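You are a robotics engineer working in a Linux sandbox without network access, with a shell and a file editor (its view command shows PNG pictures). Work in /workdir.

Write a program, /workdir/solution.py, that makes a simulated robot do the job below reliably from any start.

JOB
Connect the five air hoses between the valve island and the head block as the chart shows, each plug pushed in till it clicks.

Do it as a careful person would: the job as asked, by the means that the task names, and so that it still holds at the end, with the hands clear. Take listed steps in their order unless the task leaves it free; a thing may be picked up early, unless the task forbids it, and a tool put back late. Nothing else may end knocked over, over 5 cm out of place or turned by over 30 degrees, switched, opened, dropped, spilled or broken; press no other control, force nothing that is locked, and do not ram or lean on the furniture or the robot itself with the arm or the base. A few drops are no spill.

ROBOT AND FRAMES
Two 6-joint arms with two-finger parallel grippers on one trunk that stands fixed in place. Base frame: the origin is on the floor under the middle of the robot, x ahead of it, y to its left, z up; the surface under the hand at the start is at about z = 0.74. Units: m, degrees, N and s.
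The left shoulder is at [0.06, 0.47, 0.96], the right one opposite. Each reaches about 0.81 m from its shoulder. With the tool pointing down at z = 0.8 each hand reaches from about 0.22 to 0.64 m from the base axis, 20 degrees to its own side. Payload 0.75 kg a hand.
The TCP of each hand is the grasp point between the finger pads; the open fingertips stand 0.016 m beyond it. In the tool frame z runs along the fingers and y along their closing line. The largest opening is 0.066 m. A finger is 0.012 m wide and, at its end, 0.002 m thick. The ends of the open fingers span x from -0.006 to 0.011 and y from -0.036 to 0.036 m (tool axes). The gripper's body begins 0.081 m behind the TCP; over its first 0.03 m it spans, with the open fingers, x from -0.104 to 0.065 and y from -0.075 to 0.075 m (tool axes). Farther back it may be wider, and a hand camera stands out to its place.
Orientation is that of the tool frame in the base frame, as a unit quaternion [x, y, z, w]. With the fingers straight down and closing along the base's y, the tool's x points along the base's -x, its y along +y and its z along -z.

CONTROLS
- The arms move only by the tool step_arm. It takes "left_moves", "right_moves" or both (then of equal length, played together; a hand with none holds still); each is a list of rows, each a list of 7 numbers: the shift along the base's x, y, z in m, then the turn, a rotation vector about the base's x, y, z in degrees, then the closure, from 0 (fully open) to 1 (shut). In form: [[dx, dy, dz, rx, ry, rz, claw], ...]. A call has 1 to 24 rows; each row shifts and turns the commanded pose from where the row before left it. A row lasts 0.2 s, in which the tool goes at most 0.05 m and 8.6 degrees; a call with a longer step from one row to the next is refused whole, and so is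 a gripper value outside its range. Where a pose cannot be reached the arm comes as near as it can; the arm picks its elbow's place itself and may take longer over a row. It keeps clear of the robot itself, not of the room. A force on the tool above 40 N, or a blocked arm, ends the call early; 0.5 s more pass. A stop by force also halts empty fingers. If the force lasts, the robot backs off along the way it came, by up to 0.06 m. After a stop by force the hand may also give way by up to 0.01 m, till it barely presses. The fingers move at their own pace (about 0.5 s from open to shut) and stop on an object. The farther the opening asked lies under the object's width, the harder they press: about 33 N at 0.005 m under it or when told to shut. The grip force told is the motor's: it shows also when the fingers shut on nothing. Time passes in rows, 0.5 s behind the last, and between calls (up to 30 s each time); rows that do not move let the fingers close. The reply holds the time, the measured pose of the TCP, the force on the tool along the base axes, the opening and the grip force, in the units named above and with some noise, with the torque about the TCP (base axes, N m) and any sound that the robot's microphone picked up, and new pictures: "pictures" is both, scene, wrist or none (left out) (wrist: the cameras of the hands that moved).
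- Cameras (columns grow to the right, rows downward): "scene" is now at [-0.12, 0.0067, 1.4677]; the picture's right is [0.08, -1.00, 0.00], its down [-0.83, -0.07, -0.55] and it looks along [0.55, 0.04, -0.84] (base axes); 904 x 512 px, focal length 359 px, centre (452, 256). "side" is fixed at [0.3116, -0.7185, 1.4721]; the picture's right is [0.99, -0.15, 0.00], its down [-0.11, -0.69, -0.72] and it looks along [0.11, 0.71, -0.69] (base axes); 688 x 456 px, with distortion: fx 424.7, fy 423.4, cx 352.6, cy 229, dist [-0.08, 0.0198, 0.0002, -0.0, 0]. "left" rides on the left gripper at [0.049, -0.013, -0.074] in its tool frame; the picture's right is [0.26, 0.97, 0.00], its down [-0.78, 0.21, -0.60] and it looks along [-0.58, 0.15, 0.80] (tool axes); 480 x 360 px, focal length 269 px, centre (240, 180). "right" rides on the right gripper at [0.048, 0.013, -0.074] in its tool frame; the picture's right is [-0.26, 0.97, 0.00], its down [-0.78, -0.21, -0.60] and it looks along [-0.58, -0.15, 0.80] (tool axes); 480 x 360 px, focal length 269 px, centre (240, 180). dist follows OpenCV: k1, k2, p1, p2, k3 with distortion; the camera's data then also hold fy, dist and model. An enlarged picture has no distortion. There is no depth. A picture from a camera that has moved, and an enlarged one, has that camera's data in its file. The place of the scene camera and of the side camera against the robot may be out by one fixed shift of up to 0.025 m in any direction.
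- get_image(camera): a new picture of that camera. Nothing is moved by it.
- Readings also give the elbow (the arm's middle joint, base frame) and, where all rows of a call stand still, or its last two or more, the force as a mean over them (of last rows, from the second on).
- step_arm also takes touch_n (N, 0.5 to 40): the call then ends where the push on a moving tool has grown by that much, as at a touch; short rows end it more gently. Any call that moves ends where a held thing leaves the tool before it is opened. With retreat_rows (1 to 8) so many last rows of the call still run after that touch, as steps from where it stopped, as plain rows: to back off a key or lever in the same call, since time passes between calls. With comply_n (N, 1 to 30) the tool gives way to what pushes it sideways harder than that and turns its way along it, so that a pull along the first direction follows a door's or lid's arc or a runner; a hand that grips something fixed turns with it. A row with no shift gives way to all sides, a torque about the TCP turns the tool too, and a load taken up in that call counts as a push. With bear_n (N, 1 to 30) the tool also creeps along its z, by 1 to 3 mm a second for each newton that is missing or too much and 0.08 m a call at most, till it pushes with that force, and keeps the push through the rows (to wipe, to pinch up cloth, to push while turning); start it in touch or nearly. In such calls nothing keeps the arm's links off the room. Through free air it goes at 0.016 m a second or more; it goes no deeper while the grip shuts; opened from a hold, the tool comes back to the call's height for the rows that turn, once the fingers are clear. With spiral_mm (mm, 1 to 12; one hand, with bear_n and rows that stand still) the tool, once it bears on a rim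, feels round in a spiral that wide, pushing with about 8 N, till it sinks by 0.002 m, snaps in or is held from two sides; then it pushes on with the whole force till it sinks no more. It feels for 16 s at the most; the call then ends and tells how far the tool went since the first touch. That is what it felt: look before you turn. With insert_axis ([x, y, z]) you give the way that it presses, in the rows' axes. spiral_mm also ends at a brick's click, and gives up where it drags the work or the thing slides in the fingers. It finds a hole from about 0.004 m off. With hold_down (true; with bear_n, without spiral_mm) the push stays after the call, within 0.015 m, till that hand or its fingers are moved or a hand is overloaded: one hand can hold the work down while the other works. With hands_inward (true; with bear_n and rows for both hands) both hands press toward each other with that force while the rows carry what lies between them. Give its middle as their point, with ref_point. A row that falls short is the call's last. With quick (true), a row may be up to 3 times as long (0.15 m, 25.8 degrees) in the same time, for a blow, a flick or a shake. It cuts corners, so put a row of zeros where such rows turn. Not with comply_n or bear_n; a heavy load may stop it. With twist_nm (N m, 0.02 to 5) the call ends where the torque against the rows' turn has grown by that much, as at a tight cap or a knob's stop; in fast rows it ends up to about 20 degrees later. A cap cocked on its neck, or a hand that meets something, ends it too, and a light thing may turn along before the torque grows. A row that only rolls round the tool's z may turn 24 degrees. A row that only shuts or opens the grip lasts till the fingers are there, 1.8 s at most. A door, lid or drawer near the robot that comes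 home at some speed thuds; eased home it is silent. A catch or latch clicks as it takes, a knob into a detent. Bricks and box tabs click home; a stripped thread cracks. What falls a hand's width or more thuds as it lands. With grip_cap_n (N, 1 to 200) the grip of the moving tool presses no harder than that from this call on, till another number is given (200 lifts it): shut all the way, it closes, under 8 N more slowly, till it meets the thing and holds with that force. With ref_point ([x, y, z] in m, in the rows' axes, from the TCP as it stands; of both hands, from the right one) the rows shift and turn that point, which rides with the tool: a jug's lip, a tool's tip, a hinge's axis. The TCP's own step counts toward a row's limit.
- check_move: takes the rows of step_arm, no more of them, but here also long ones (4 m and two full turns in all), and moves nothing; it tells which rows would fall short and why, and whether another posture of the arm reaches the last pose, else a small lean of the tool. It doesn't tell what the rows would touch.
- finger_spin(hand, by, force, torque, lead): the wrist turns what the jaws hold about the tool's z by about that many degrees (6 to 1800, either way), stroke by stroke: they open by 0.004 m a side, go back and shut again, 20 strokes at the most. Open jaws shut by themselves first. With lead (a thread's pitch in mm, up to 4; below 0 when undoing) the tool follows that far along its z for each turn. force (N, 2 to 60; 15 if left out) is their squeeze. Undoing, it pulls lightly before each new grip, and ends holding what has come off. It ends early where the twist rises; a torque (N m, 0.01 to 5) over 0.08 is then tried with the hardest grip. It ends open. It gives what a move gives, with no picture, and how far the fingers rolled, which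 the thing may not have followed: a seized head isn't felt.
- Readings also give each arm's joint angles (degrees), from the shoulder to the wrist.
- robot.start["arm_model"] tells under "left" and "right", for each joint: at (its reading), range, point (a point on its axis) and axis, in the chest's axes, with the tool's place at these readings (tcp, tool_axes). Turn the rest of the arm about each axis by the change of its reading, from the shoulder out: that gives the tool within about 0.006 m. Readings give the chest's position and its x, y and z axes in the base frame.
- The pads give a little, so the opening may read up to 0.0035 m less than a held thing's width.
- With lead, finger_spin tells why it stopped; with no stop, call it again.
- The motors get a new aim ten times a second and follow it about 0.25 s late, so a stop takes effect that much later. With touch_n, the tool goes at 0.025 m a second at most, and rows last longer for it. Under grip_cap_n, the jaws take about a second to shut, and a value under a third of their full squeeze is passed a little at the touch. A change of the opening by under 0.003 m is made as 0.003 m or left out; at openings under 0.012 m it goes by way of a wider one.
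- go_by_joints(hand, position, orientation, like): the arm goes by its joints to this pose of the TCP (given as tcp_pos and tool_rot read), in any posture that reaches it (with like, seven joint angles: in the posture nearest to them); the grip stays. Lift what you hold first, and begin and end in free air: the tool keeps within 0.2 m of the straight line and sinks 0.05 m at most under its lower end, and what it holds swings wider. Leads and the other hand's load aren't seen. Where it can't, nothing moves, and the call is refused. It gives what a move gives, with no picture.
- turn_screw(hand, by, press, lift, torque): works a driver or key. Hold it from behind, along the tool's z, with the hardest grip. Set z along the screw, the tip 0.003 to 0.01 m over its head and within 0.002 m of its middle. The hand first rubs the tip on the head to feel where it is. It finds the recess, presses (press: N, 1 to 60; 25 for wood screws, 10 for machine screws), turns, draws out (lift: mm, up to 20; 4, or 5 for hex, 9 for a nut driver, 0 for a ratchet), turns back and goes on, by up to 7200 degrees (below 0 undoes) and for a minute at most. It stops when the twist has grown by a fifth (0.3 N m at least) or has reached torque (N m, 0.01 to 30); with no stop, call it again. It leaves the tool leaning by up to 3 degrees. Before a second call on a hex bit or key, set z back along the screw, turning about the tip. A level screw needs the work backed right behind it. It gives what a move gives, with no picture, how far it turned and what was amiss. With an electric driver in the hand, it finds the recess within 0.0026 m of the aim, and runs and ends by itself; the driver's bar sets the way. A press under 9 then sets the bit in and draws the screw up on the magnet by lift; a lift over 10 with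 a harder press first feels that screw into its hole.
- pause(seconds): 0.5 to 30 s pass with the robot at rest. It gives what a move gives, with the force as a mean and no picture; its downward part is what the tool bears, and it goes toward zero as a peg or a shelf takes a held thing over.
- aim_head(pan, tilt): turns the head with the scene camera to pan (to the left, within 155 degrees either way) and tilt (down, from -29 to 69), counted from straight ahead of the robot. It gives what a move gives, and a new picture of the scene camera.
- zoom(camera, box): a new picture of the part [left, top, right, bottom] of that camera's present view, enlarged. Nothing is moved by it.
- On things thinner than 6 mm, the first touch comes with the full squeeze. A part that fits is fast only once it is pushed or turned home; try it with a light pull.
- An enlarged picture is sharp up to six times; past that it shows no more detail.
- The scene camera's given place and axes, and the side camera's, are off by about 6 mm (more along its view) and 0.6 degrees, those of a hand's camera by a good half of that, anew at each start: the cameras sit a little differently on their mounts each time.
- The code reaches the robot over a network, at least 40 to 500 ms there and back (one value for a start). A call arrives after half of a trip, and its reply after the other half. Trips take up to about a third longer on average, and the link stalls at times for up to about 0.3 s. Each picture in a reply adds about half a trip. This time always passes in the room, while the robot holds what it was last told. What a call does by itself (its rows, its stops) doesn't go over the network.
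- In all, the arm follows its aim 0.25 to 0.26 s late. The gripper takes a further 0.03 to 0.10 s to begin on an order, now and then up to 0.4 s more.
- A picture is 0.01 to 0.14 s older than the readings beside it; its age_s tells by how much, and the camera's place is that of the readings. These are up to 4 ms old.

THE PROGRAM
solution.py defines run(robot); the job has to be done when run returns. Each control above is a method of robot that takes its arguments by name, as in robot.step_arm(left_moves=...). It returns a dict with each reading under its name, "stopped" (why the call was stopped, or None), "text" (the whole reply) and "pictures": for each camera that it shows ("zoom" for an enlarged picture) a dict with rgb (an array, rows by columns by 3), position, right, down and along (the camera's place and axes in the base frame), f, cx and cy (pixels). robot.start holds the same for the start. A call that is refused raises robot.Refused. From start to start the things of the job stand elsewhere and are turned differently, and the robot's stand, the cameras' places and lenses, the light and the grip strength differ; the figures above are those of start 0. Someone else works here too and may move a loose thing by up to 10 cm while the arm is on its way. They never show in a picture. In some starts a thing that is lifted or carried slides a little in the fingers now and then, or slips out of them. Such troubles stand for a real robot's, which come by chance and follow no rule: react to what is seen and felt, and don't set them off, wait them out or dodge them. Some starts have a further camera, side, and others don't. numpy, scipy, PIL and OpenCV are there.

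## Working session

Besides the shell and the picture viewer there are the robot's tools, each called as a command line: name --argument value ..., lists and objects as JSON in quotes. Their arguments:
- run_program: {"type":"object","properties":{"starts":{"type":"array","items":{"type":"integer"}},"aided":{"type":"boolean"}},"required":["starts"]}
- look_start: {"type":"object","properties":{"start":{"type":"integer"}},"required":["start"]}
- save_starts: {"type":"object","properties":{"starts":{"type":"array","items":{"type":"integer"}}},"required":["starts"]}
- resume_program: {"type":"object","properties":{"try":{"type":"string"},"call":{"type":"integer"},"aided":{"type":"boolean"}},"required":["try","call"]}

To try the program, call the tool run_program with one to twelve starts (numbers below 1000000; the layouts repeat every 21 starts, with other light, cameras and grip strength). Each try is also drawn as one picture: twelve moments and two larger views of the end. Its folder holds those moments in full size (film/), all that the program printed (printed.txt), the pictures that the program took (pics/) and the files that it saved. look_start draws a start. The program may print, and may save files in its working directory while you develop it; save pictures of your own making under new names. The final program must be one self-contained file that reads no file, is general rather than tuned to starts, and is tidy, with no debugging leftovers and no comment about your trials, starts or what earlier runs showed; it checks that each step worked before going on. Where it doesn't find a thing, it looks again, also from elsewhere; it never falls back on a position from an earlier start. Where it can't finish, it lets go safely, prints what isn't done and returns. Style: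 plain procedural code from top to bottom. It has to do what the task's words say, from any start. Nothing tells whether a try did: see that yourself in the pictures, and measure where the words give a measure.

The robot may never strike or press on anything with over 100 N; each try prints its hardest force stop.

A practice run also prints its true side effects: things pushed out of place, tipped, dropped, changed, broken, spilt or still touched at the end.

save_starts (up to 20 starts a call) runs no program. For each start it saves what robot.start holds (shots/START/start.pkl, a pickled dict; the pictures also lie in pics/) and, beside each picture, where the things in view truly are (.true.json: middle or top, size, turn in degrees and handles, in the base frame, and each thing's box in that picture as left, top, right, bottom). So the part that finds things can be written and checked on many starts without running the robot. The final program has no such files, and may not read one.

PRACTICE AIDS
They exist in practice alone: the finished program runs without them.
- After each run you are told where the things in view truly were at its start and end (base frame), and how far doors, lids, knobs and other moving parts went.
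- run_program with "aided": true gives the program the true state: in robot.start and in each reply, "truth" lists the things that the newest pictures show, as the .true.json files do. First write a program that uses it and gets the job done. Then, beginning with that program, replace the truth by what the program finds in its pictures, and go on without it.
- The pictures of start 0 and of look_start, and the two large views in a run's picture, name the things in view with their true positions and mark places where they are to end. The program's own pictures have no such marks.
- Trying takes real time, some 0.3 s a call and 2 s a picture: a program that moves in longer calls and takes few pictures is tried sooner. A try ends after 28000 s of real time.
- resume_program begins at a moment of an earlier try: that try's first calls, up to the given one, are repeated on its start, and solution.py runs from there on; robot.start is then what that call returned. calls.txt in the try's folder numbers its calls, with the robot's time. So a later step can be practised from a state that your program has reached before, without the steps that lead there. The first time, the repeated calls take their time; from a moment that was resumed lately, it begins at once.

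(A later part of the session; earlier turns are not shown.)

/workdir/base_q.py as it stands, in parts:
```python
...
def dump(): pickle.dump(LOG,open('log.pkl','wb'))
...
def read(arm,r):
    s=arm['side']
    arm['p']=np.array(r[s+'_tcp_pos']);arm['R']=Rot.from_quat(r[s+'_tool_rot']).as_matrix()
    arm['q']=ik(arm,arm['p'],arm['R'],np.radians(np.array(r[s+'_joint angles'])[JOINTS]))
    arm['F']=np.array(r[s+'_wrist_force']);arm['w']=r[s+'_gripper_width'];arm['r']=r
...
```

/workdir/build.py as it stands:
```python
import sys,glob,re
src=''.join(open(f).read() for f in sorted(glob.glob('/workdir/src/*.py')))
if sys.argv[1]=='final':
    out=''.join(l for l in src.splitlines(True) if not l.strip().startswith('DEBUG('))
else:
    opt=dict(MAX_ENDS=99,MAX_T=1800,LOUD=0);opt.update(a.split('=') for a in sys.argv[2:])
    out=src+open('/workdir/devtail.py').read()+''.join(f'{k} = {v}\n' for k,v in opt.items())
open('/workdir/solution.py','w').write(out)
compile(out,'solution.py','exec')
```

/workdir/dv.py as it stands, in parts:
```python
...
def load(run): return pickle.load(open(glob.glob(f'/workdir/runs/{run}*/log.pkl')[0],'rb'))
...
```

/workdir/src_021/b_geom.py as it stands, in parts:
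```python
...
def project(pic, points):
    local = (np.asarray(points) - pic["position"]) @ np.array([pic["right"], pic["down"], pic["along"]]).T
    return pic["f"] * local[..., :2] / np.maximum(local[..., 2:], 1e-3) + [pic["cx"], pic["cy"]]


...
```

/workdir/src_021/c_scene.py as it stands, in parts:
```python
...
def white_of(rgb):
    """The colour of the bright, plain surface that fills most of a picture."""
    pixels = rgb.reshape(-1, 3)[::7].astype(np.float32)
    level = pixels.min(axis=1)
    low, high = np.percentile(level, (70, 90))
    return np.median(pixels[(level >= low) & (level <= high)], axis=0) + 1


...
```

```bash
cd /workdir; ls shots/2000 shots/2000/pics; python3 -c "
import json,glob
for f in sorted(glob.glob('shots/2000/pics/*scene*.json')): print(f, open(f).read()[:900])"; df -h /workdir | tail -1
```

```text
shots/2000:
pics
start.pkl

shots/2000/pics:
000_left.json
000_left.png
000_left.true.json
000_right.json
000_right.png
000_right.true.json
000_scene.json
000_scene.png
000_scene.true.json
000_side.json
000_side.png
000_side.true.json
shots/2000/pics/000_scene.json {"position": [-0.1171, -0.0065, 1.4707], "right": [-0.072, -0.9974, 0.0], "down": [-0.8146, 0.0588, -0.577], "along": [0.5755, -0.0415, -0.8167], "f": 348.2, "cx": 452.0, "cy": 256.0, "age_s": 0.047}
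shots/2000/pics/000_scene.true.json {"time_s": 0.0, "things": [{"name": "red hose", "centre": [0.34, 0.01, 0.743], "corners": [[0.335, 0.247, 0.747], [0.34, -0.227, 0.747], [0.34, -0.227, 0.747], [0.335, 0.247, 0.747]], "top_z": 0.747, "box": [335, 273, 530, 286]}, {"name": "red plug", "centre": [0.335, 0.267, 0.747], "size": [0.015, 0.015, 0.044], "yaw": 0.0, "tilt": 90, "foot_top_z": [0.737, 0.757], "box": [316, 282, 336, 289]}, {"name": "red plug", "centre": [0.34, -0.247, 0.747], "size": [0.015, 0.015, 0.044], "yaw": 1.0, "tilt": 90, "foot_top_z": [0.737, 0.757], "box": [529, 270, 548, 277]}, {"name": "blue hose", "centre": [0.495, 0.017, 0.743], "corners": [[0.476, -0.22, 0.747], [0.476, -0.22, 0.747], [0.515, 0.253, 0.747], [0.515, 0.253, 0.747]], "top_z": 0.747, "box": [342, 227, 517, 234]}, {"name": "blue plug", "centre": [0.517, 0.273, 0.747], "size": [0.015, 0.015, 0.044], "yaw": -5.0, "tilt": 90, "foot_top_z": [
/dev/vda        252G   11G   71G  14% /
```

save_starts --starts '[2020,2021,2022,2023,2024,2025,2026,2027,2028,2029,2030,2031,2032,2033,2034,2035,2036,2037,2038,2039]'

```text
shots/2020: start.pkl, pics/000_scene.true.json, pics/000_right.true.json, pics/000_left.true.json, pics/000_side.true.json
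shots/2021: start.pkl, pics/000_scene.true.json, pics/000_right.true.json, pics/000_left.true.json, pics/000_side.true.json
shots/2022: start.pkl, pics/000_scene.true.json, pics/000_right.true.json, pics/000_left.true.json, pics/000_side.true.json
shots/2023: start.pkl, pics/000_scene.true.json, pics/000_right.true.json, pics/000_left.true.json, pics/000_side.true.json
shots/2024: start.pkl, pics/000_scene.true.json, pics/000_right.true.json, pics/000_left.true.json, pics/000_side.true.json
shots/2025: start.pkl, pics/000_scene.true.json, pics/000_right.true.json, pics/000_left.true.json, pics/000_side.true.json
shots/2026: start.pkl, pics/000_scene.true.json, pics/000_right.true.json, pics/000_left.true.json, pics/000_side.true.json
shots/2027: start.pkl, pics/000_scene.true.json, pics/000_right.true.json, pics/000_left.true.json, pics/000_side.true.json
shots/2028: start.pkl, pics/000_scene.true.json, pics/000_right.true.json, pics/000_left.true.json, pics/000_side.true.json
shots/2029: start.pkl, pics/000_scene.true.json, pics/000_right.true.json, pics/000_left.true.json, pics/000_side.true.json
shots/2030: start.pkl, pics/000_scene.true.json, pics/000_right.true.json, pics/000_left.true.json, pics/000_side.true.json
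shots/2031: start.pkl, pics/000_scene.true.json, pics/000_right.true.json, pics/000_left.true.json, pics/000_side.true.json
shots/2032: start.pkl, pics/000_scene.true.json, pics/000_right.true.json, pics/000_left.true.json, pics/000_side.true.json
shots/2033: start.pkl, pics/000_scene.true.json, pics/000_right.true.json, pics/000_left.true.json, pics/000_side.true.json
shots/2034: start.pkl, pics/000_scene.true.json, pics/000_right.true.json, pics/000_left.true.json, pics/000_side.true.json
shots/2035: start.pkl, pics/000_scene.true.json, pics/000_right.true.json, pics/000_left.true.json, pics/000_side.true.json
shots/2036: start.pkl, pics/000_scene.true.json, pics/000_right.true.json, pics/000_left.true.json, pics/000_side.true.json
shots/2037: start.pkl, pics/000_scene.true.json, pics/000_right.true.json, pics/000_left.true.json, pics/000_side.true.json
shots/2038: start.pkl, pics/000_scene.true.json, pics/000_right.true.json, pics/000_left.true.json, pics/000_side.true.json
shots/2039: start.pkl, pics/000_scene.true.json, pics/000_right.true.json, pics/000_left.true.json, pics/000_side.true.json
```

save_starts --starts '[2040,2041,2042,2043,2044,2045,2046,2047,2048,2049,2050,2051,2052,2053,2054,2055,2056,2057,2058,2059]'

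```text
shots/2040: start.pkl, pics/000_scene.true.json, pics/000_right.true.json, pics/000_left.true.json, pics/000_side.true.json
shots/2041: start.pkl, pics/000_scene.true.json, pics/000_right.true.json, pics/000_left.true.json, pics/000_side.true.json
shots/2042: start.pkl, pics/000_scene.true.json, pics/000_right.true.json, pics/000_left.true.json, pics/000_side.true.json
shots/2043: start.pkl, pics/000_scene.true.json, pics/000_right.true.json, pics/000_left.true.json, pics/000_side.true.json
shots/2044: start.pkl, pics/000_scene.true.json, pics/000_right.true.json, pics/000_left.true.json, pics/000_side.true.json
shots/2045: start.pkl, pics/000_scene.true.json, pics/000_right.true.json, pics/000_left.true.json, pics/000_side.true.json
shots/2046: start.pkl, pics/000_scene.true.json, pics/000_right.true.json, pics/000_left.true.json, pics/000_side.true.json
shots/2047: start.pkl, pics/000_scene.true.json, pics/000_right.true.json, pics/000_left.true.json, pics/000_side.true.json
shots/2048: start.pkl, pics/000_scene.true.json, pics/000_right.true.json, pics/000_left.true.json, pics/000_side.true.json
shots/2049: start.pkl, pics/000_scene.true.json, pics/000_right.true.json, pics/000_left.true.json, pics/000_side.true.json
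shots/2050: start.pkl, pics/000_scene.true.json, pics/000_right.true.json, pics/000_left.true.json, pics/000_side.true.json
shots/2051: start.pkl, pics/000_scene.true.json, pics/000_right.true.json, pics/000_left.true.json, pics/000_side.true.json
shots/2052: start.pkl, pics/000_scene.true.json, pics/000_right.true.json, pics/000_left.true.json, pics/000_side.true.json
shots/2053: start.pkl, pics/000_scene.true.json, pics/000_right.true.json, pics/000_left.true.json, pics/000_side.true.json
shots/2054: start.pkl, pics/000_scene.true.json, pics/000_right.true.json, pics/000_left.true.json, pics/000_side.true.json
shots/2055: start.pkl, pics/000_scene.true.json, pics/000_right.true.json, pics/000_left.true.json, pics/000_side.true.json
shots/2056: start.pkl, pics/000_scene.true.json, pics/000_right.true.json, pics/000_left.true.json, pics/000_side.true.json
shots/2057: start.pkl, pics/000_scene.true.json, pics/000_right.true.json, pics/000_left.true.json, pics/000_side.true.json
shots/2058: start.pkl, pics/000_scene.true.json, pics/000_right.true.json, pics/000_left.true.json, pics/000_side.true.json
shots/2059: start.pkl, pics/000_scene.true.json, pics/000_right.true.json, pics/000_left.true.json, pics/000_side.true.json
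```

save_starts --starts '[2060,2061,2062,2063,2064,2065,2066,2067,2068,2069,2070,2071,2072,2073,2074,2075,2076,2077,2078,2079]'

```text
shots/2060: start.pkl, pics/000_scene.true.json, pics/000_right.true.json, pics/000_left.true.json, pics/000_side.true.json
shots/2061: start.pkl, pics/000_scene.true.json, pics/000_right.true.json, pics/000_left.true.json, pics/000_side.true.json
shots/2062: start.pkl, pics/000_scene.true.json, pics/000_right.true.json, pics/000_left.true.json, pics/000_side.true.json
shots/2063: start.pkl, pics/000_scene.true.json, pics/000_right.true.json, pics/000_left.true.json, pics/000_side.true.json
shots/2064: start.pkl, pics/000_scene.true.json, pics/000_right.true.json, pics/000_left.true.json, pics/000_side.true.json
shots/2065: start.pkl, pics/000_scene.true.json, pics/000_right.true.json, pics/000_left.true.json, pics/000_side.true.json
shots/2066: start.pkl, pics/000_scene.true.json, pics/000_right.true.json, pics/000_left.true.json, pics/000_side.true.json
shots/2067: start.pkl, pics/000_scene.true.json, pics/000_right.true.json, pics/000_left.true.json, pics/000_side.true.json
shots/2068: start.pkl, pics/000_scene.true.json, pics/000_right.true.json, pics/000_left.true.json, pics/000_side.true.json
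shots/2069: start.pkl, pics/000_scene.true.json, pics/000_right.true.json, pics/000_left.true.json, pics/000_side.true.json
shots/2070: start.pkl, pics/000_scene.true.json, pics/000_right.true.json, pics/000_left.true.json, pics/000_side.true.json
shots/2071: start.pkl, pics/000_scene.true.json, pics/000_right.true.json, pics/000_left.true.json, pics/000_side.true.json
shots/2072: start.pkl, pics/000_scene.true.json, pics/000_right.true.json, pics/000_left.true.json, pics/000_side.true.json
shots/2073: start.pkl, pics/000_scene.true.json, pics/000_right.true.json, pics/000_left.true.json, pics/000_side.true.json
shots/2074: start.pkl, pics/000_scene.true.json, pics/000_right.true.json, pics/000_left.true.json, pics/000_side.true.json
shots/2075: start.pkl, pics/000_scene.true.json, pics/000_right.true.json, pics/000_left.true.json, pics/000_side.true.json
shots/2076: start.pkl, pics/000_scene.true.json, pics/000_right.true.json, pics/000_left.true.json, pics/000_side.true.json
shots/2077: start.pkl, pics/000_scene.true.json, pics/000_right.true.json, pics/000_left.true.json, pics/000_side.true.json
shots/2078: start.pkl, pics/000_scene.true.json, pics/000_right.true.json, pics/000_left.true.json, pics/000_side.true.json
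shots/2079: start.pkl, pics/000_scene.true.json, pics/000_right.true.json, pics/000_left.true.json, pics/000_side.true.json
```

save_starts --starts '[2080,2081,2082,2083,2084,2085,2086,2087,2088,2089,2090,2091,2092,2093,2094,2095,2096,2097,2098,2099]'

```text
shots/2080: start.pkl, pics/000_scene.true.json, pics/000_right.true.json, pics/000_left.true.json, pics/000_side.true.json
shots/2081: start.pkl, pics/000_scene.true.json, pics/000_right.true.json, pics/000_left.true.json, pics/000_side.true.json
shots/2082: start.pkl, pics/000_scene.true.json, pics/000_right.true.json, pics/000_left.true.json, pics/000_side.true.json
shots/2083: start.pkl, pics/000_scene.true.json, pics/000_right.true.json, pics/000_left.true.json, pics/000_side.true.json
shots/2084: start.pkl, pics/000_scene.true.json, pics/000_right.true.json, pics/000_left.true.json, pics/000_side.true.json
shots/2085: start.pkl, pics/000_scene.true.json, pics/000_right.true.json, pics/000_left.true.json, pics/000_side.true.json
shots/2086: start.pkl, pics/000_scene.true.json, pics/000_right.true.json, pics/000_left.true.json, pics/000_side.true.json
shots/2087: start.pkl, pics/000_scene.true.json, pics/000_right.true.json, pics/000_left.true.json, pics/000_side.true.json
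shots/2088: start.pkl, pics/000_scene.true.json, pics/000_right.true.json, pics/000_left.true.json, pics/000_side.true.json
shots/2089: start.pkl, pics/000_scene.true.json, pics/000_right.true.json, pics/000_left.true.json, pics/000_side.true.json
shots/2090: start.pkl, pics/000_scene.true.json, pics/000_right.true.json, pics/000_left.true.json, pics/000_side.true.json
shots/2091: start.pkl, pics/000_scene.true.json, pics/000_right.true.json, pics/000_left.true.json, pics/000_side.true.json
shots/2092: start.pkl, pics/000_scene.true.json, pics/000_right.true.json, pics/000_left.true.json, pics/000_side.true.json
shots/2093: start.pkl, pics/000_scene.true.json, pics/000_right.true.json, pics/000_left.true.json, pics/000_side.true.json
shots/2094: start.pkl, pics/000_scene.true.json, pics/000_right.true.json, pics/000_left.true.json, pics/000_side.true.json
shots/2095: start.pkl, pics/000_scene.true.json, pics/000_right.true.json, pics/000_left.true.json, pics/000_side.true.json
shots/2096: start.pkl, pics/000_scene.true.json, pics/000_right.true.json, pics/000_left.true.json, pics/000_side.true.json
shots/2097: start.pkl, pics/000_scene.true.json, pics/000_right.true.json, pics/000_left.true.json, pics/000_side.true.json
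shots/2098: start.pkl, pics/000_scene.true.json, pics/000_right.true.json, pics/000_left.true.json, pics/000_side.true.json
shots/2099: start.pkl, pics/000_scene.true.json, pics/000_right.true.json, pics/000_left.true.json, pics/000_side.true.json
```

save_starts --starts '[2100,2101,2102,2103,2104,2105,2106,2107,2108,2109,2110,2111,2112,2113,2114,2115,2116,2117,2118,2119]'

```text
shots/2100: start.pkl, pics/000_scene.true.json, pics/000_right.true.json, pics/000_left.true.json, pics/000_side.true.json
shots/2101: start.pkl, pics/000_scene.true.json, pics/000_right.true.json, pics/000_left.true.json, pics/000_side.true.json
shots/2102: start.pkl, pics/000_scene.true.json, pics/000_right.true.json, pics/000_left.true.json, pics/000_side.true.json
shots/2103: start.pkl, pics/000_scene.true.json, pics/000_right.true.json, pics/000_left.true.json, pics/000_side.true.json
shots/2104: start.pkl, pics/000_scene.true.json, pics/000_right.true.json, pics/000_left.true.json, pics/000_side.true.json
shots/2105: start.pkl, pics/000_scene.true.json, pics/000_right.true.json, pics/000_left.true.json, pics/000_side.true.json
shots/2106: start.pkl, pics/000_scene.true.json, pics/000_right.true.json, pics/000_left.true.json, pics/000_side.true.json
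shots/2107: start.pkl, pics/000_scene.true.json, pics/000_right.true.json, pics/000_left.true.json, pics/000_side.true.json
shots/2108: start.pkl, pics/000_scene.true.json, pics/000_right.true.json, pics/000_left.true.json, pics/000_side.true.json
shots/2109: start.pkl, pics/000_scene.true.json, pics/000_right.true.json, pics/000_left.true.json, pics/000_side.true.json
shots/2110: start.pkl, pics/000_scene.true.json, pics/000_right.true.json, pics/000_left.true.json, pics/000_side.true.json
shots/2111: start.pkl, pics/000_scene.true.json, pics/000_right.true.json, pics/000_left.true.json, pics/000_side.true.json
shots/2112: start.pkl, pics/000_scene.true.json, pics/000_right.true.json, pics/000_left.true.json, pics/000_side.true.json
shots/2113: start.pkl, pics/000_scene.true.json, pics/000_right.true.json, pics/000_left.true.json, pics/000_side.true.json
shots/2114: start.pkl, pics/000_scene.true.json, pics/000_right.true.json, pics/000_left.true.json, pics/000_side.true.json
shots/2115: start.pkl, pics/000_scene.true.json, pics/000_right.true.json, pics/000_left.true.json, pics/000_side.true.json
shots/2116: start.pkl, pics/000_scene.true.json, pics/000_right.true.json, pics/000_left.true.json, pics/000_side.true.json
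shots/2117: start.pkl, pics/000_scene.true.json, pics/000_right.true.json, pics/000_left.true.json, pics/000_side.true.json
shots/2118: start.pkl, pics/000_scene.true.json, pics/000_right.true.json, pics/000_left.true.json, pics/000_side.true.json
shots/2119: start.pkl, pics/000_scene.true.json, pics/000_right.true.json, pics/000_left.true.json, pics/000_side.true.json
```

```bash
cd /workdir; cat > t28.py <<'E'
from dv import *
import json
R={}
for s in range(2000,2120):
    S=pickle.load(open(f'shots/{s}/start.pkl','rb'));row={}
    for cam in ('scene','left','right'):
        pic=S['pictures'][cam];im=pic['rgb'].astype(np.float32)
        w=white_of(pic['rgb']);row[cam[0]+'_lum']=w.mean();row[cam[0]+'_rb']=w[0]/w[2];row[cam[0]+'_g']=2*w[1]/(w[0]+w[2])
        g=im[...,1];hp=g-cv2.blur(g,(3,3));br=g>0.85*w[1]
        row[cam[0]+'_noise']=np.median(abs(hp[br]))/w[1]*100
        gr=np.hypot(cv2.Sobel(cv2.GaussianBlur(g,(0,0),.7),-1,1,0),cv2.Sobel(cv2.GaussianBlur(g,(0,0),.7),-1,0,1));g2=cv2.GaussianBlur(g,(0,0),2.5);gr2=np.hypot(cv2.Sobel(g2,-1,1,0),cv2.Sobel(g2,-1,0,1))
        row[cam[0]+'_sharp']=np.percentile(gr,99.5)/np.percentile(gr2,99.5)
    pic=S['pictures']['scene'];T=json.load(open(f'shots/{s}/pics/000_scene.true.json'))['things']
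    d=[]
    for t in T:
        if t['name'].endswith('plug'):
            b=np.array(t['box']);px=(b[:2]+b[2:])/2
            ray=pic['along']+(px[0]-pic['cx'])/pic['f']*pic['right']+(px[1]-pic['cy'])/pic['f']*pic['down']
            d.append(pic['position']+ray*(0.747-pic['position'][2])/ray[2]-t['centre'])
    row['dx'],row['dy']=np.median(d,0)[:2]*1000
    for side in ('left','right'):
        pic=S['pictures'][side];T=json.load(open(f'shots/{s}/pics/000_{side}.true.json'))['things'];e=[]
        for t in T:
            if t['name'].endswith('plug'):
                b=np.array(t['box']);e.append((b[:2]+b[2:])/2-project(pic,np.array(t['centre'])))
        row[side[0]+'_off']=np.degrees(np.linalg.norm(np.median(e,0))/pic['f']) if e else np.nan
    R[s]=row
pickle.dump(R,open('t28.pkl','wb'))
for k in row:
    v=sorted((r[k],s) for s,r in R.items() if np.isfinite(r[k]))
    print(k,'med %.2f'%v[len(v)//2][0],' lo',*['%d:%.2f'%(s,x) for x,s in v[:3]],' hi',*['%d:%.2f'%(s,x) for x,s in v[-3:]])
E
python3 t28.py
```

```text
Traceback (most recent call last):
  File "/workdir/t28.py", line 25, in <module>
    b=np.array(t['box']);e.append((b[:2]+b[2:])/2-project(pic,np.array(t['centre'])))
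               ~^^^^^^^
KeyError: 'box'
```

```bash
cd /workdir && sed -i "s/if t\['name'\].endswith('plug'):/if t['name'].endswith('plug') and 'box' in t:/" t28.py && python3 t28.py
```

```text
s_lum med 110.67  lo 2085:87.33 2095:91.00 2079:93.67  hi 2035:142.00 2047:144.00 2112:147.33
s_rb med 1.06  lo 2063:0.78 2066:0.90 2109:0.92  hi 2020:1.24 2053:1.27 2003:1.32
s_g med 1.06  lo 2064:1.02 2082:1.03 2088:1.03  hi 2104:1.10 2095:1.10 2063:1.11
s_noise med 0.85  lo 2112:0.44 2030:0.44 2072:0.46  hi 2055:1.54 2103:1.56 2074:1.59
s_sharp med 2.55  lo 2118:2.26 2070:2.29 2113:2.31  hi 2084:2.99 2117:3.05 2075:3.16
l_lum med 110.67  lo 2042:82.67 2020:83.33 2062:86.00  hi 2029:148.33 2112:156.33 2047:156.67
l_rb med 1.10  lo 2043:0.96 2103:0.97 2066:0.97  hi 2061:1.25 2059:1.26 2003:1.29
l_g med 1.07  lo 2054:1.04 2073:1.04 2088:1.04  hi 2089:1.10 2043:1.10 2067:1.11
l_noise med 0.77  lo 2038:0.34 2013:0.37 2028:0.38  hi 2050:1.49 2066:1.49 2020:1.55
l_sharp med 2.57  lo 2038:1.77 2063:1.96 2079:2.02  hi 2052:3.18 2023:3.19 2029:3.25
r_lum med 129.00  lo 2009:79.67 2073:103.67 2065:106.33  hi 2020:171.33 2106:175.00 2013:178.33
r_rb med 1.10  lo 2029:0.89 2054:0.91 2103:0.95  hi 2003:1.25 2102:1.27 2049:1.42
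r_g med 1.06  lo 2006:1.02 2015:1.02 2064:1.03  hi 2067:1.10 2059:1.10 2109:1.11
r_noise med 0.58  lo 2001:0.27 2038:0.27 2118:0.27  hi 2055:1.21 2101:1.31 2009:1.47
r_sharp med 2.41  lo 2001:1.90 2106:1.91 2005:1.94  hi 2051:2.98 2040:3.02 2102:3.32
dx med 5.43  lo 2044:-20.76 2082:-15.77 2095:-14.39  hi 2021:26.72 2045:27.21 2084:27.72
dy med 0.37  lo 2011:-27.09 2015:-21.87 2067:-19.90  hi 2051:21.11 2106:21.63 2054:33.76
l_off med 2.65  lo 2006:0.49 2069:0.49 2056:0.57  hi 2097:4.96 2092:4.99 2012:4.99
r_off med 2.67  lo 2101:0.41 2100:0.45 2059:0.54  hi 2075:6.47 2096:6.61 2054:7.02
```

```bash
cd /workdir && python3 build.py dev MAX_T=3000
```

```text
(no output)
```

run_program --starts '[2044,2084,2011,2054,2063,2003,2020,2009,2049,2096,2012,2095]'

```text
start 2044: the program ran to its end; ended at 1014 s after 601 calls; force stops 0; side effects: none; picture: runs/040_start2044/film.png
truly, at the start (base frame, m): red hose middle [0.349, -0.112, 0.746]; red plug middle [0.34, 0.142, 0.747], turned 175.0 degrees; red plug middle [0.408, -0.361, 0.747], turned 17.0 degrees; blue hose middle [0.456, -0.005, 0.744]; blue plug middle [0.435, 0.251, 0.747], turned 3.0 degrees; blue plug middle [0.488, -0.26, 0.747], turned 3.0 degrees; yellow hose middle [0.295, 0.034, 0.743]; yellow plug middle [0.325, 0.289, 0.747], turned -7.0 degrees; yellow plug middle [0.266, -0.221, 0.747], turned -7.0 degrees; green hose middle [0.458, -0.058, 0.743]; green plug middle [0.473, 0.196, 0.747], turned 0.0 degrees; green plug middle [0.434, -0.312, 0.747], turned -1.0 degrees; black hose middle [0.398, -0.129, 0.743]; black plug middle [0.461, 0.119, 0.747], turned -24.0 degrees; black plug middle [0.341, -0.38, 0.747], turned -10.0 degrees; splitter cube middle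 [0.505, -0.39, 0.752], turned -90.0 degrees
truly, at the end (base frame, m): red hose middle [0.412, 0.007, 0.766]; red plug middle [0.52, 0.176, 0.78], turned -90.0 degrees; red plug middle [0.52, -0.11, 0.78], turned 89.0 degrees; blue hose middle [0.402, 0.017, 0.763]; blue plug middle [0.52, 0.134, 0.78], turned -89.0 degrees; blue plug middle [0.52, -0.068, 0.78], turned 89.0 degrees; yellow hose middle [0.412, -0.064, 0.769]; yellow plug middle [0.52, 0.092, 0.78], turned -90.0 degrees; yellow plug middle [0.52, -0.236, 0.78], turned 88.0 degrees; green hose middle [0.408, -0.056, 0.758]; green plug middle [0.52, 0.05, 0.78], turned -90.0 degrees; green plug middle [0.52, -0.152, 0.78], turned -90.0 degrees; black hose middle [0.403, -0.072, 0.762]; black plug middle [0.52, 0.008, 0.78], turned -90.0 degrees; black plug middle [0.52, -0.194, 0.78], turned 90.0 degrees; cube seat middle [0.505, -0.465, 0.753], turned -90.0 degrees
All five hoses are connected.
ends 10 t 1013.5 real 2416 cpu 199

start 2084: the program ran to its end; ended at 1161 s after 644 calls; force stops 1, the hardest at 40 N; side effects: none; picture: runs/040_start2084/film.png
truly, at the start (base frame, m): red hose middle [0.34, 0.01, 0.743]; red plug middle [0.335, 0.267, 0.747], turned 1.0 degrees; red plug middle [0.34, -0.247, 0.747], turned 1.0 degrees; blue hose middle [0.495, 0.017, 0.743]; blue plug middle [0.516, 0.273, 0.747], turned -5.0 degrees; blue plug middle [0.475, -0.24, 0.747], turned -5.0 degrees; yellow hose middle [0.309, -0.126, 0.743]; yellow plug middle [0.311, 0.131, 0.747], turned 0.0 degrees; yellow plug middle [0.307, -0.383, 0.747], turned 0.0 degrees; green hose middle [0.455, -0.108, 0.743]; green plug middle [0.495, 0.146, 0.747], turned -9.0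 degrees; green plug middle [0.415, -0.362, 0.747], turned -9.0 degrees; black hose middle [0.255, -0.05, 0.743]; black plug middle [0.287, 0.205, 0.747], turned -8.0 degrees; black plug middle [0.22, -0.304, 0.747], turned -7.0 degrees; splitter cube middle [0.505, -0.39, 0.752], turned -90.0 degrees
truly, at the end (base frame, m): red hose middle [0.407, 0.036, 0.762]; red plug middle [0.52, 0.176, 0.78], turned -91.0 degrees; red plug middle [0.52, -0.11, 0.78], turned 89.0 degrees; blue hose middle [0.395, 0.025, 0.757]; blue plug middle [0.52, 0.134, 0.78], turned -90.0 degrees; blue plug middle [0.52, -0.068, 0.78], turned 90.0 degrees; yellow hose middle [0.412, -0.067, 0.763]; yellow plug middle [0.52, 0.092, 0.78], turned -90.0 degrees; yellow plug middle [0.52, -0.236, 0.78], turned 90.0 degrees; green hose middle [0.405, -0.03, 0.76]; green plug middle [0.52, 0.05, 0.78], turned -90.0 degrees; green plug middle [0.52, -0.152, 0.78], turned 89.0 degrees; black hose middle [0.401, -0.08, 0.763]; black plug middle [0.52, 0.008, 0.78], turned -90.0 degrees; black plug middle [0.52, -0.194, 0.78], turned -89.0 degrees; cube seat middle [0.505, -0.465, 0.753], turned -90.0 degrees
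All five hoses are connected.
ends 10 t 1161.3 real 2647 cpu 234

start 2011: the program ran to its end; ended at 1177 s after 617 calls; force stops 0; side effects: none; picture: runs/040_start2011/film.png
truly, at the start (base frame, m): red hose middle [0.338, 0.031, 0.743]; red plug middle [0.329, 0.288, 0.747], turned 2.0 degrees; red plug middle [0.344, -0.226, 0.747], turned 2.0 degrees; blue hose middle [0.481, 0.044, 0.743]; blue plug middle [0.508, 0.3, 0.747], turned -6.0 degrees; blue plug middle [0.456, -0.212, 0.747], turned -6.0 degrees; yellow hose middle [0.242, 0.061, 0.743]; yellow plug middle [0.241, 0.318, 0.747], turned 0.0 degrees; yellow plug middle [0.242, -0.196, 0.747], turned 0.0 degrees; green hose middle [0.401, -0.013, 0.743]; green plug middle [0.407, 0.244, 0.747], turned -1.0 degrees; green plug middle [0.395, -0.27, 0.747], turned -1.0 degrees; black hose middle [0.32, -0.06, 0.743]; black plug middle [0.311, 0.197, 0.747], turned 2.0 degrees; black plug middle [0.325, -0.317, 0.747], turned 2.0 degrees; splitter cube middle [0.505, -0.34, 0.752], turned -90.0 degrees
truly, at the end (base frame, m): red hose middle [0.404, 0.081, 0.764]; red plug middle [0.52, 0.226, 0.78], turned -91.0 degrees; red plug middle [0.52, -0.06, 0.78], turned 90.0 degrees; blue hose middle [0.395, 0.071, 0.758]; blue plug middle [0.52, 0.184, 0.78], turned -90.0 degrees; blue plug middle [0.52, -0.018, 0.78], turned 90.0 degrees; yellow hose middle [0.414, -0.019, 0.762]; yellow plug middle [0.52, 0.142, 0.78], turned -90.0 degrees; yellow plug middle [0.52, -0.186, 0.78], turned 90.0 degrees; green hose middle [0.395, 0.004, 0.76]; green plug middle [0.52, 0.1, 0.78], turned -90.0 degrees; green plug middle [0.52, -0.102, 0.78], turned 91.0 degrees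; black hose middle [0.394, -0.037, 0.761]; black plug middle [0.52, 0.058, 0.78], turned -90.0 degrees; black plug middle [0.52, -0.144, 0.78], turned 90.0 degrees; cube seat middle [0.505, -0.415, 0.753], turned -90.0 degrees
All five hoses are connected.
ends 10 t 1176.8 real 2638 cpu 219

start 2054: the program ran to its end; ended at 1336 s after 783 calls; force stops 0; side effects: none; picture: runs/040_start2054/film.png
truly, at the start (base frame, m): red hose middle [0.276, 0.086, 0.744]; red plug middle [0.301, 0.34, 0.747], turned -4.0 degrees; blue hose middle [0.437, 0.038, 0.743]; blue plug middle [0.451, 0.294, 0.747], turned -3.0 degrees; blue plug middle [0.427, -0.219, 0.747], turned -3.0 degrees; yellow hose middle [0.249, -0.042, 0.743]; yellow plug middle [0.221, 0.214, 0.747], turned 6.0 degrees; yellow plug middle [0.276, -0.297, 0.747], turned 5.0 degrees; green hose middle [0.493, 0.061, 0.743]; green plug middle [0.503, 0.318, 0.747], turned -2.0 degrees; green plug middle [0.483, -0.195, 0.747], turned -2.0 degrees; black hose middle [0.357, 0.081, 0.743]; black plug middle [0.351, 0.338, 0.747], turned 1.0 degrees; black plug middle [0.359, -0.176, 0.747], turned 1.0 degrees; splitter cube middle [0.505, -0.34, 0.752], turned -90.0 degrees; laser clip middle [0.585, -0.34, 0.754], turned -90.0 degrees
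truly, at the end (base frame, m): red hose middle [0.409, 0.07, 0.76]; red plug middle [0.52, 0.226, 0.78], turned -90.0 degrees; red plug middle [0.52, -0.06, 0.78], turned -89.0 degrees; blue hose middle [0.404, 0.055, 0.762]; blue plug middle [0.52, 0.184, 0.78], turned -90.0 degrees; blue plug middle [0.52, -0.018, 0.78], turned 91.0 degrees; yellow hose middle [0.415, -0.009, 0.763]; yellow plug middle [0.52, 0.142, 0.78], turned -89.0 degrees; yellow plug middle [0.52, -0.186, 0.78], turned 90.0 degrees; green hose middle [0.4, -0.001, 0.756]; green plug middle [0.52, 0.1, 0.78], turned -90.0 degrees; green plug middle [0.52, -0.102, 0.78], turned -90.0 degrees; black hose middle [0.411, -0.007, 0.765]; black plug middle [0.52, 0.058, 0.78], turned -92.0 degrees; black plug middle [0.52, -0.144, 0.78], turned -89.0 degrees; cube seat middle [0.505, -0.415, 0.753], turned -90.0 degrees
All five hoses are connected.
ends 10 t 1335.8 real 3015 cpu 310

start 2063: the program ran to its end; ended at 1082 s after 648 calls; force stops 0; side effects: none; picture: runs/040_start2063/film.png
truly, at the start (base frame, m): red hose middle [0.34, 0.01, 0.743]; red plug middle [0.335, 0.267, 0.747], turned 0.0 degrees; red plug middle [0.34, -0.247, 0.747], turned 1.0 degrees; blue hose middle [0.495, 0.017, 0.743]; blue plug middle [0.517, 0.273, 0.747], turned -5.0 degrees; blue plug middle [0.475, -0.24, 0.747], turned -5.0 degrees; yellow hose middle [0.309, -0.126, 0.743]; yellow plug middle [0.311, 0.131, 0.747], turned 0.0 degrees; yellow plug middle [0.307, -0.383, 0.747], turned 0.0 degrees; green hose middle [0.455, -0.108, 0.743]; green plug middle [0.495, 0.146, 0.747], turned -9.0 degrees; green plug middle [0.415, -0.362, 0.747], turned -9.0 degrees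; black hose middle [0.255, -0.05, 0.743]; black plug middle [0.287, 0.205, 0.747], turned -8.0 degrees; black plug middle [0.22, -0.304, 0.747], turned -8.0 degrees; splitter cube middle [0.505, -0.39, 0.752], turned -90.0 degrees
truly, at the end (base frame, m): red hose middle [0.408, 0.024, 0.764]; red plug middle [0.52, 0.176, 0.78], turned -91.0 degrees; red plug middle [0.52, -0.11, 0.78], turned 90.0 degrees; blue hose middle [0.394, 0.03, 0.759]; blue plug middle [0.52, 0.134, 0.78], turned -90.0 degrees; blue plug middle [0.52, -0.068, 0.78], turned 90.0 degrees; yellow hose middle [0.411, -0.07, 0.765]; yellow plug middle [0.52, 0.092, 0.78], turned -90.0 degrees; yellow plug middle [0.52, -0.236, 0.78], turned 90.0 degrees; green hose middle [0.397, -0.063, 0.757]; green plug middle [0.52, 0.05, 0.78], turned -89.0 degrees; green plug middle [0.52, -0.152, 0.78], turned 89.0 degrees; black hose middle [0.406, -0.094, 0.759]; black plug middle [0.52, 0.008, 0.78], turned -90.0 degrees; black plug middle [0.52, -0.194, 0.78], turned 91.0 degrees; cube seat middle [0.505, -0.465, 0.753], turned -90.0 degrees
All five hoses are connected.
ends 10 t 1081.8 real 2581 cpu 227

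start 2003: the program ran to its end; ended at 1436 s after 708 calls; force stops 0; side effects: none; picture: runs/040_start2003/film.png
truly, at the start (base frame, m): red hose middle [0.334, -0.103, 0.743]; red plug middle [0.317, 0.153, 0.747], turned 3.0 degrees; red plug middle [0.347, -0.36, 0.747], turned 3.0 degrees; blue hose middle [0.508, -0.011, 0.743]; blue plug middle [0.523, 0.245, 0.747], turned -3.0 degrees; blue plug middle [0.495, -0.268, 0.747], turned -3.0 degrees; yellow hose middle [0.241, -0.048, 0.743]; yellow plug middle [0.24, 0.209, 0.747], turned 0.0 degrees; yellow plug middle [0.241, -0.305, 0.747], turned 0.0 degrees; green hose middle [0.395, -0.047, 0.743]; green plug middle [0.391, 0.21, 0.747], turned 1.0 degrees; green plug middle [0.398, -0.304, 0.747], turned 1.0 degrees; black hose middle [0.286, -0.034, 0.743]; black plug middle [0.288, 0.223, 0.747], turned -1.0 degrees; black plug middle [0.28, -0.291, 0.747], turned -1.0 degrees; splitter cube middle [0.505, -0.39, 0.752], turned -90.0 degrees
truly, at the end (base frame, m): red hose middle [0.406, 0.023, 0.765]; red plug middle [0.52, 0.176, 0.78], turned -90.0 degrees; red plug middle [0.52, -0.11, 0.78], turned 90.0 degrees; blue hose middle [0.409, -0.005, 0.759]; blue plug middle [0.52, 0.134, 0.78], turned -90.0 degrees; blue plug middle [0.52, -0.068, 0.78], turned 90.0 degrees; yellow hose middle [0.413, -0.071, 0.759]; yellow plug middle [0.52, 0.092, 0.78], turned -91.0 degrees; yellow plug middle [0.52, -0.236, 0.78], turned 91.0 degrees; green hose middle [0.399, -0.058, 0.758]; green plug middle [0.52, 0.05, 0.78], turned -90.0 degrees; green plug middle [0.52, -0.152, 0.78], turned -90.0 degrees; black hose middle [0.397, -0.072, 0.76]; black plug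 middle [0.52, 0.008, 0.78], turned -90.0 degrees; black plug middle [0.52, -0.194, 0.78], turned -90.0 degrees; cube seat middle [0.505, -0.465, 0.753], turned -90.0 degrees
All five hoses are connected.
ends 10 t 1435.9 real 2983 cpu 270

start 2020: the program ran to its end; ended at 1249 s after 720 calls; force stops 0; side effects: none; picture: runs/040_start2020/film.png
truly, at the start (base frame, m): red hose middle [0.347, 0.033, 0.744]; red plug middle [0.371, 0.286, 0.747], turned -1.0 degrees; red plug middle [0.322, -0.219, 0.747], turned 6.0 degrees; blue hose middle [0.42, -0.079, 0.743]; blue plug middle [0.355, 0.165, 0.747], turned 22.0 degrees; blue plug middle [0.439, -0.335, 0.747], turned 1.0 degrees; yellow hose middle [0.234, -0.059, 0.743]; yellow plug middle [0.255, 0.197, 0.747], turned -5.0 degrees; yellow plug middle [0.213, -0.315, 0.747], turned -5.0 degrees; green hose middle [0.459, 0.022, 0.743]; green plug middle [0.421, 0.276, 0.747], turned 10.0 degrees; green plug middle [0.493, -0.232, 0.747], turned 8.0 degrees; black hose middle [0.346, -0.047, 0.743]; black plug middle [0.3, 0.206, 0.747], turned 8.0 degrees; black plug middle [0.389, -0.299, 0.747], turned 10.0 degrees
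truly, at the end (base frame, m): red hose middle [0.407, 0.028, 0.758]; red plug middle [0.52, 0.176, 0.78], turned -90.0 degrees; red plug middle [0.52, -0.11, 0.78], turned 89.0 degrees; blue hose middle [0.408, 0.002, 0.766]; blue plug middle [0.52, 0.134, 0.78], turned -90.0 degrees; blue plug middle [0.52, -0.068, 0.78], turned 89.0 degrees; yellow hose middle [0.413, -0.068, 0.762]; yellow plug middle [0.52, 0.092, 0.78], turned -90.0 degrees; yellow plug middle [0.52, -0.236, 0.78], turned 88.0 degrees; green hose middle [0.397, -0.048, 0.758]; green plug middle [0.52, 0.05, 0.78], turned -91.0 degrees; green plug middle [0.52, -0.152, 0.78], turned -90.0 degrees; black hose middle [0.399, -0.077, 0.76]; black plug middle [0.52, 0.008, 0.78], turned -91.0 degrees; black plug middle [0.52, -0.194, 0.78], turned -89.0 degrees; cube seat middle [0.505, -0.465, 0.753], turned -90.0 degrees
All five hoses are connected.
ends 10 t 1249.2 real 2837 cpu 281

start 2009: the program ran to its end; ended at 1096 s after 657 calls; force stops 0; side effects: none; picture: runs/040_start2009/film.png
truly, at the start (base frame, m): red hose middle [0.354, -0.094, 0.746]; red plug middle [0.331, 0.161, 0.747], turned 0.0 degrees; red plug middle [0.402, -0.346, 0.747], turned -167.0 degrees; blue hose middle [0.484, 0.003, 0.743]; blue plug middle [0.494, 0.26, 0.747], turned -2.0 degrees; blue plug middle [0.476, -0.254, 0.747], turned -2.0 degrees; yellow hose middle [0.215, 0.012, 0.743]; yellow plug middle [0.214, -0.245, 0.747], turned 0.0 degrees; green hose middle [0.429, -0.109, 0.743]; green plug middle [0.465, 0.146, 0.747], turned -9.0 degrees; green plug middle [0.364, -0.356, 0.747], turned -22.0 degrees; black hose middle [0.354, -0.022, 0.743]; black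 plug middle [0.353, 0.235, 0.747], turned 2.0 degrees; black plug middle [0.362, -0.279, 0.747], turned 2.0 degrees; splitter cube middle [0.505, -0.39, 0.752], turned -90.0 degrees
truly, at the end (base frame, m): red hose middle [0.415, 0.003, 0.766]; red plug middle [0.52, 0.176, 0.78], turned 90.0 degrees; red plug middle [0.52, -0.11, 0.78], turned -90.0 degrees; blue hose middle [0.395, 0.024, 0.758]; blue plug middle [0.52, 0.134, 0.78], turned -90.0 degrees; blue plug middle [0.52, -0.068, 0.78], turned 91.0 degrees; yellow hose middle [0.412, -0.063, 0.767]; yellow plug middle [0.52, 0.092, 0.78], turned -91.0 degrees; yellow plug middle [0.52, -0.236, 0.78], turned -90.0 degrees; green hose middle [0.398, -0.043, 0.763]; green plug middle [0.52, 0.05, 0.78], turned -90.0 degrees; green plug middle [0.52, -0.152, 0.78], turned 90.0 degrees; black hose middle [0.405, -0.059, 0.759]; black plug middle [0.52, 0.009, 0.78], turned -92.0 degrees; black plug middle [0.52, -0.194, 0.78], turned -90.0 degrees; cube seat middle [0.505, -0.465, 0.753], turned -90.0 degrees
All five hoses are connected.
ends 10 t 1096.2 real 2695 cpu 235

start 2049: the program ran to its end; ended at 1181 s after 687 calls; force stops 0; side effects: none; picture: runs/040_start2049/film.png
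truly, at the start (base frame, m): red hose middle [0.374, -0.126, 0.744]; red plug middle [0.303, 0.119, 0.747], turned 26.0 degrees; red plug middle [0.41, -0.38, 0.747], turned 7.0 degrees; blue hose middle [0.502, 0.02, 0.743]; blue plug middle [0.518, 0.277, 0.747], turned -3.0 degrees; blue plug middle [0.489, -0.236, 0.747], turned -3.0 degrees; yellow hose middle [0.243, -0.1, 0.743]; yellow plug middle [0.265, 0.156, 0.747], turned -5.0 degrees; yellow plug middle [0.221, -0.356, 0.747], turned -5.0 degrees; green hose middle [0.474, -0.041, 0.743]; green plug middle [0.47, 0.216, 0.747], turned 1.0 degrees; green plug middle [0.477, -0.298, 0.747], turned 1.0 degrees; black hose middle [0.338, -0.024, 0.743]; black plug middle [0.357, 0.233, 0.747], turned -4.0 degrees; black plug middle [0.314, -0.28, 0.747], turned -5.0 degrees; splitter cube middle [0.505, -0.39, 0.752], turned -90.0 degrees
truly, at the end (base frame, m): red hose middle [0.41, 0.013, 0.762]; red plug middle [0.52, 0.176, 0.78], turned -90.0 degrees; red plug middle [0.52, -0.11, 0.78], turned 89.0 degrees; blue hose middle [0.409, -0.001, 0.759]; blue plug middle [0.52, 0.134, 0.78], turned -91.0 degrees; blue plug middle [0.52, -0.068, 0.78], turned 89.0 degrees; yellow hose middle [0.416, -0.065, 0.76]; yellow plug middle [0.52, 0.092, 0.78], turned -90.0 degrees; yellow plug middle [0.52, -0.236, 0.78], turned 91.0 degrees; green hose middle [0.397, -0.037, 0.756]; green plug middle [0.52, 0.05, 0.78], turned -89.0 degrees; green plug middle [0.52, -0.152, 0.78], turned 90.0 degrees; black hose middle [0.406, -0.054, 0.761]; black plug middle [0.52, 0.008, 0.78], turned -90.0 degrees; black plug middle [0.52, -0.194, 0.78], turned -90.0 degrees; cube seat middle [0.505, -0.465, 0.753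], turned -90.0 degrees
All five hoses are connected.
ends 10 t 1181.3 real 2766 cpu 264

start 2096: the program ran to its end; ended at 1318 s after 785 calls; force stops 0; side effects: none; picture: runs/040_start2096/film.png
truly, at the start (base frame, m): red hose middle [0.276, 0.086, 0.744]; red plug middle [0.301, 0.34, 0.747], turned -4.0 degrees; red plug middle [0.197, -0.154, 0.747], turned -32.0 degrees; blue hose middle [0.437, 0.038, 0.743]; blue plug middle [0.451, 0.294, 0.747], turned -3.0 degrees; blue plug middle [0.427, -0.219, 0.747], turned -3.0 degrees; yellow hose middle [0.249, -0.042, 0.743]; yellow plug middle [0.221, 0.214, 0.747], turned 6.0 degrees; yellow plug middle [0.276, -0.297, 0.747], turned 5.0 degrees; green hose middle [0.493, 0.061, 0.743]; green plug middle [0.503, 0.318, 0.747], turned -2.0 degrees; green plug middle [0.483, -0.196, 0.747], turned -2.0 degrees; black hose middle [0.357, 0.081, 0.743]; black plug middle [0.351, 0.338, 0.747], turned 1.0 degrees; black plug middle [0.359, -0.176, 0.747], turned 1.0 degrees; splitter cube middle [0.505, -0.34, 0.752], turned -90.0 degrees
truly, at the end (base frame, m): red hose middle [0.409, 0.073, 0.768]; red plug middle [0.52, 0.226, 0.78], turned -90.0 degrees; red plug middle [0.52, -0.06, 0.78], turned 88.0 degrees; blue hose middle [0.432, 0.038, 0.759]; blue plug middle [0.52, 0.184, 0.78], turned 87.0 degrees; blue plug middle [0.52, -0.018, 0.78], turned 89.0 degrees; yellow hose middle [0.413, -0.017, 0.766]; yellow plug middle [0.52, 0.142, 0.78], turned -92.0 degrees; yellow plug middle [0.52, -0.186, 0.78], turned 90.0 degrees; green hose middle [0.4, 0.019, 0.758]; green plug middle [0.52, 0.1, 0.78], turned -91.0 degrees; green plug middle [0.52, -0.102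, 0.78], turned 90.0 degrees; black hose middle [0.395, -0.035, 0.758]; black plug middle [0.52, 0.058, 0.78], turned -90.0 degrees; black plug middle [0.52, -0.144, 0.78], turned 90.0 degrees; cube seat middle [0.505, -0.415, 0.753], turned -90.0 degrees
All five hoses are connected.
ends 10 t 1318.3 real 2818 cpu 273

start 2012: the program ran to its end; ended at 1440 s after 730 calls; force stops 0; side effects: none; picture: runs/040_start2012/film.png
truly, at the start (base frame, m): red hose middle [0.276, 0.086, 0.744]; red plug middle [0.301, 0.34, 0.747], turned -4.0 degrees; red plug middle [0.197, -0.154, 0.747], turned -32.0 degrees; blue hose middle [0.437, 0.038, 0.743]; blue plug middle [0.451, 0.294, 0.747], turned -3.0 degrees; blue plug middle [0.427, -0.219, 0.747], turned -3.0 degrees; yellow hose middle [0.249, -0.042, 0.743]; yellow plug middle [0.221, 0.214, 0.747], turned 6.0 degrees; yellow plug middle [0.276, -0.297, 0.747], turned 5.0 degrees; green hose middle [0.493, 0.061, 0.743]; green plug middle [0.503, 0.318, 0.747], turned -2.0 degrees; green plug middle [0.483, -0.196, 0.747], turned -2.0 degrees; black hose middle [0.357, 0.081, 0.743]; black plug middle [0.351, 0.338, 0.747], turned 1.0 degrees; black plug middle [0.359, -0.176, 0.747], turned 1.0 degrees; splitter cube middle [0.505, -0.34, 0.752], turned -90.0 degrees
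truly, at the end (base frame, m): red hose middle [0.41, 0.078, 0.763]; red plug middle [0.52, 0.226, 0.78], turned -90.0 degrees; red plug middle [0.52, -0.06, 0.78], turned -89.0 degrees; blue hose middle [0.408, 0.048, 0.758]; blue plug middle [0.52, 0.184, 0.78], turned -91.0 degrees; blue plug middle [0.52, -0.018, 0.78], turned 88.0 degrees; yellow hose middle [0.414, -0.013, 0.767]; yellow plug middle [0.52, 0.142, 0.78], turned -89.0 degrees; yellow plug middle [0.52, -0.186, 0.78], turned -90.0 degrees; green hose middle [0.402, 0.024, 0.758]; green plug middle [0.52, 0.1, 0.78], turned -90.0 degrees; green plug middle [0.52, -0.102, 0.78], turned 89.0 degrees; black hose middle [0.397, -0.025, 0.759]; black plug middle [0.52, 0.058, 0.78], turned -90.0 degrees; black plug middle [0.52, -0.144, 0.78], turned -89.0 degrees; cube seat middle [0.505, -0.415, 0.753], turned -90.0 degrees
All five hoses are connected.
ends 10 t 1440.1 real 2984 cpu 278

start 2095: the program ran to its end; ended at 1135 s after 615 calls; force stops 0; side effects: none; picture: runs/040_start2095/film.png
truly, at the start (base frame, m): red hose middle [0.338, 0.031, 0.743]; red plug middle [0.329, 0.288, 0.747], turned 2.0 degrees; red plug middle [0.344, -0.226, 0.747], turned 2.0 degrees; blue hose middle [0.481, 0.044, 0.743]; blue plug middle [0.508, 0.3, 0.747], turned -6.0 degrees; blue plug middle [0.456, -0.212, 0.747], turned -6.0 degrees; yellow hose middle [0.242, 0.061, 0.743]; yellow plug middle [0.241, 0.318, 0.747], turned 0.0 degrees; yellow plug middle [0.242, -0.196, 0.747], turned 0.0 degrees; green hose middle [0.401, -0.013, 0.743]; green plug middle [0.407, 0.244, 0.747], turned -1.0 degrees; green plug middle [0.395, -0.27, 0.747], turned -1.0 degrees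; black hose middle [0.32, -0.06, 0.743]; black plug middle [0.311, 0.197, 0.747], turned 2.0 degrees; black plug middle [0.325, -0.317, 0.747], turned 2.0 degrees; splitter cube middle [0.505, -0.34, 0.752], turned -90.0 degrees
truly, at the end (base frame, m): red hose middle [0.407, 0.069, 0.765]; red plug middle [0.52, 0.226, 0.78], turned -91.0 degrees; red plug middle [0.52, -0.06, 0.78], turned 90.0 degrees; blue hose middle [0.4, 0.068, 0.761]; blue plug middle [0.52, 0.184, 0.78], turned -90.0 degrees; blue plug middle [0.52, -0.018, 0.78], turned 87.0 degrees; yellow hose middle [0.413, -0.02, 0.761]; yellow plug middle [0.52, 0.142, 0.78], turned -90.0 degrees; yellow plug middle [0.52, -0.186, 0.78], turned 89.0 degrees; green hose middle [0.396, 0.001, 0.759]; green plug middle [0.52, 0.1, 0.78], turned -90.0 degrees; green plug middle [0.52, -0.102, 0.78], turned 89.0 degrees; black hose middle [0.405, -0.007, 0.766]; black plug middle [0.52, 0.058, 0.78], turned -92.0 degrees; black plug middle [0.52, -0.144, 0.78], turned 90.0 degrees; cube seat middle [0.505, -0.415, 0.753], turned -90.0 degrees
All five hoses are connected.
ends 10 t 1134.5 real 2483 cpu 220
```

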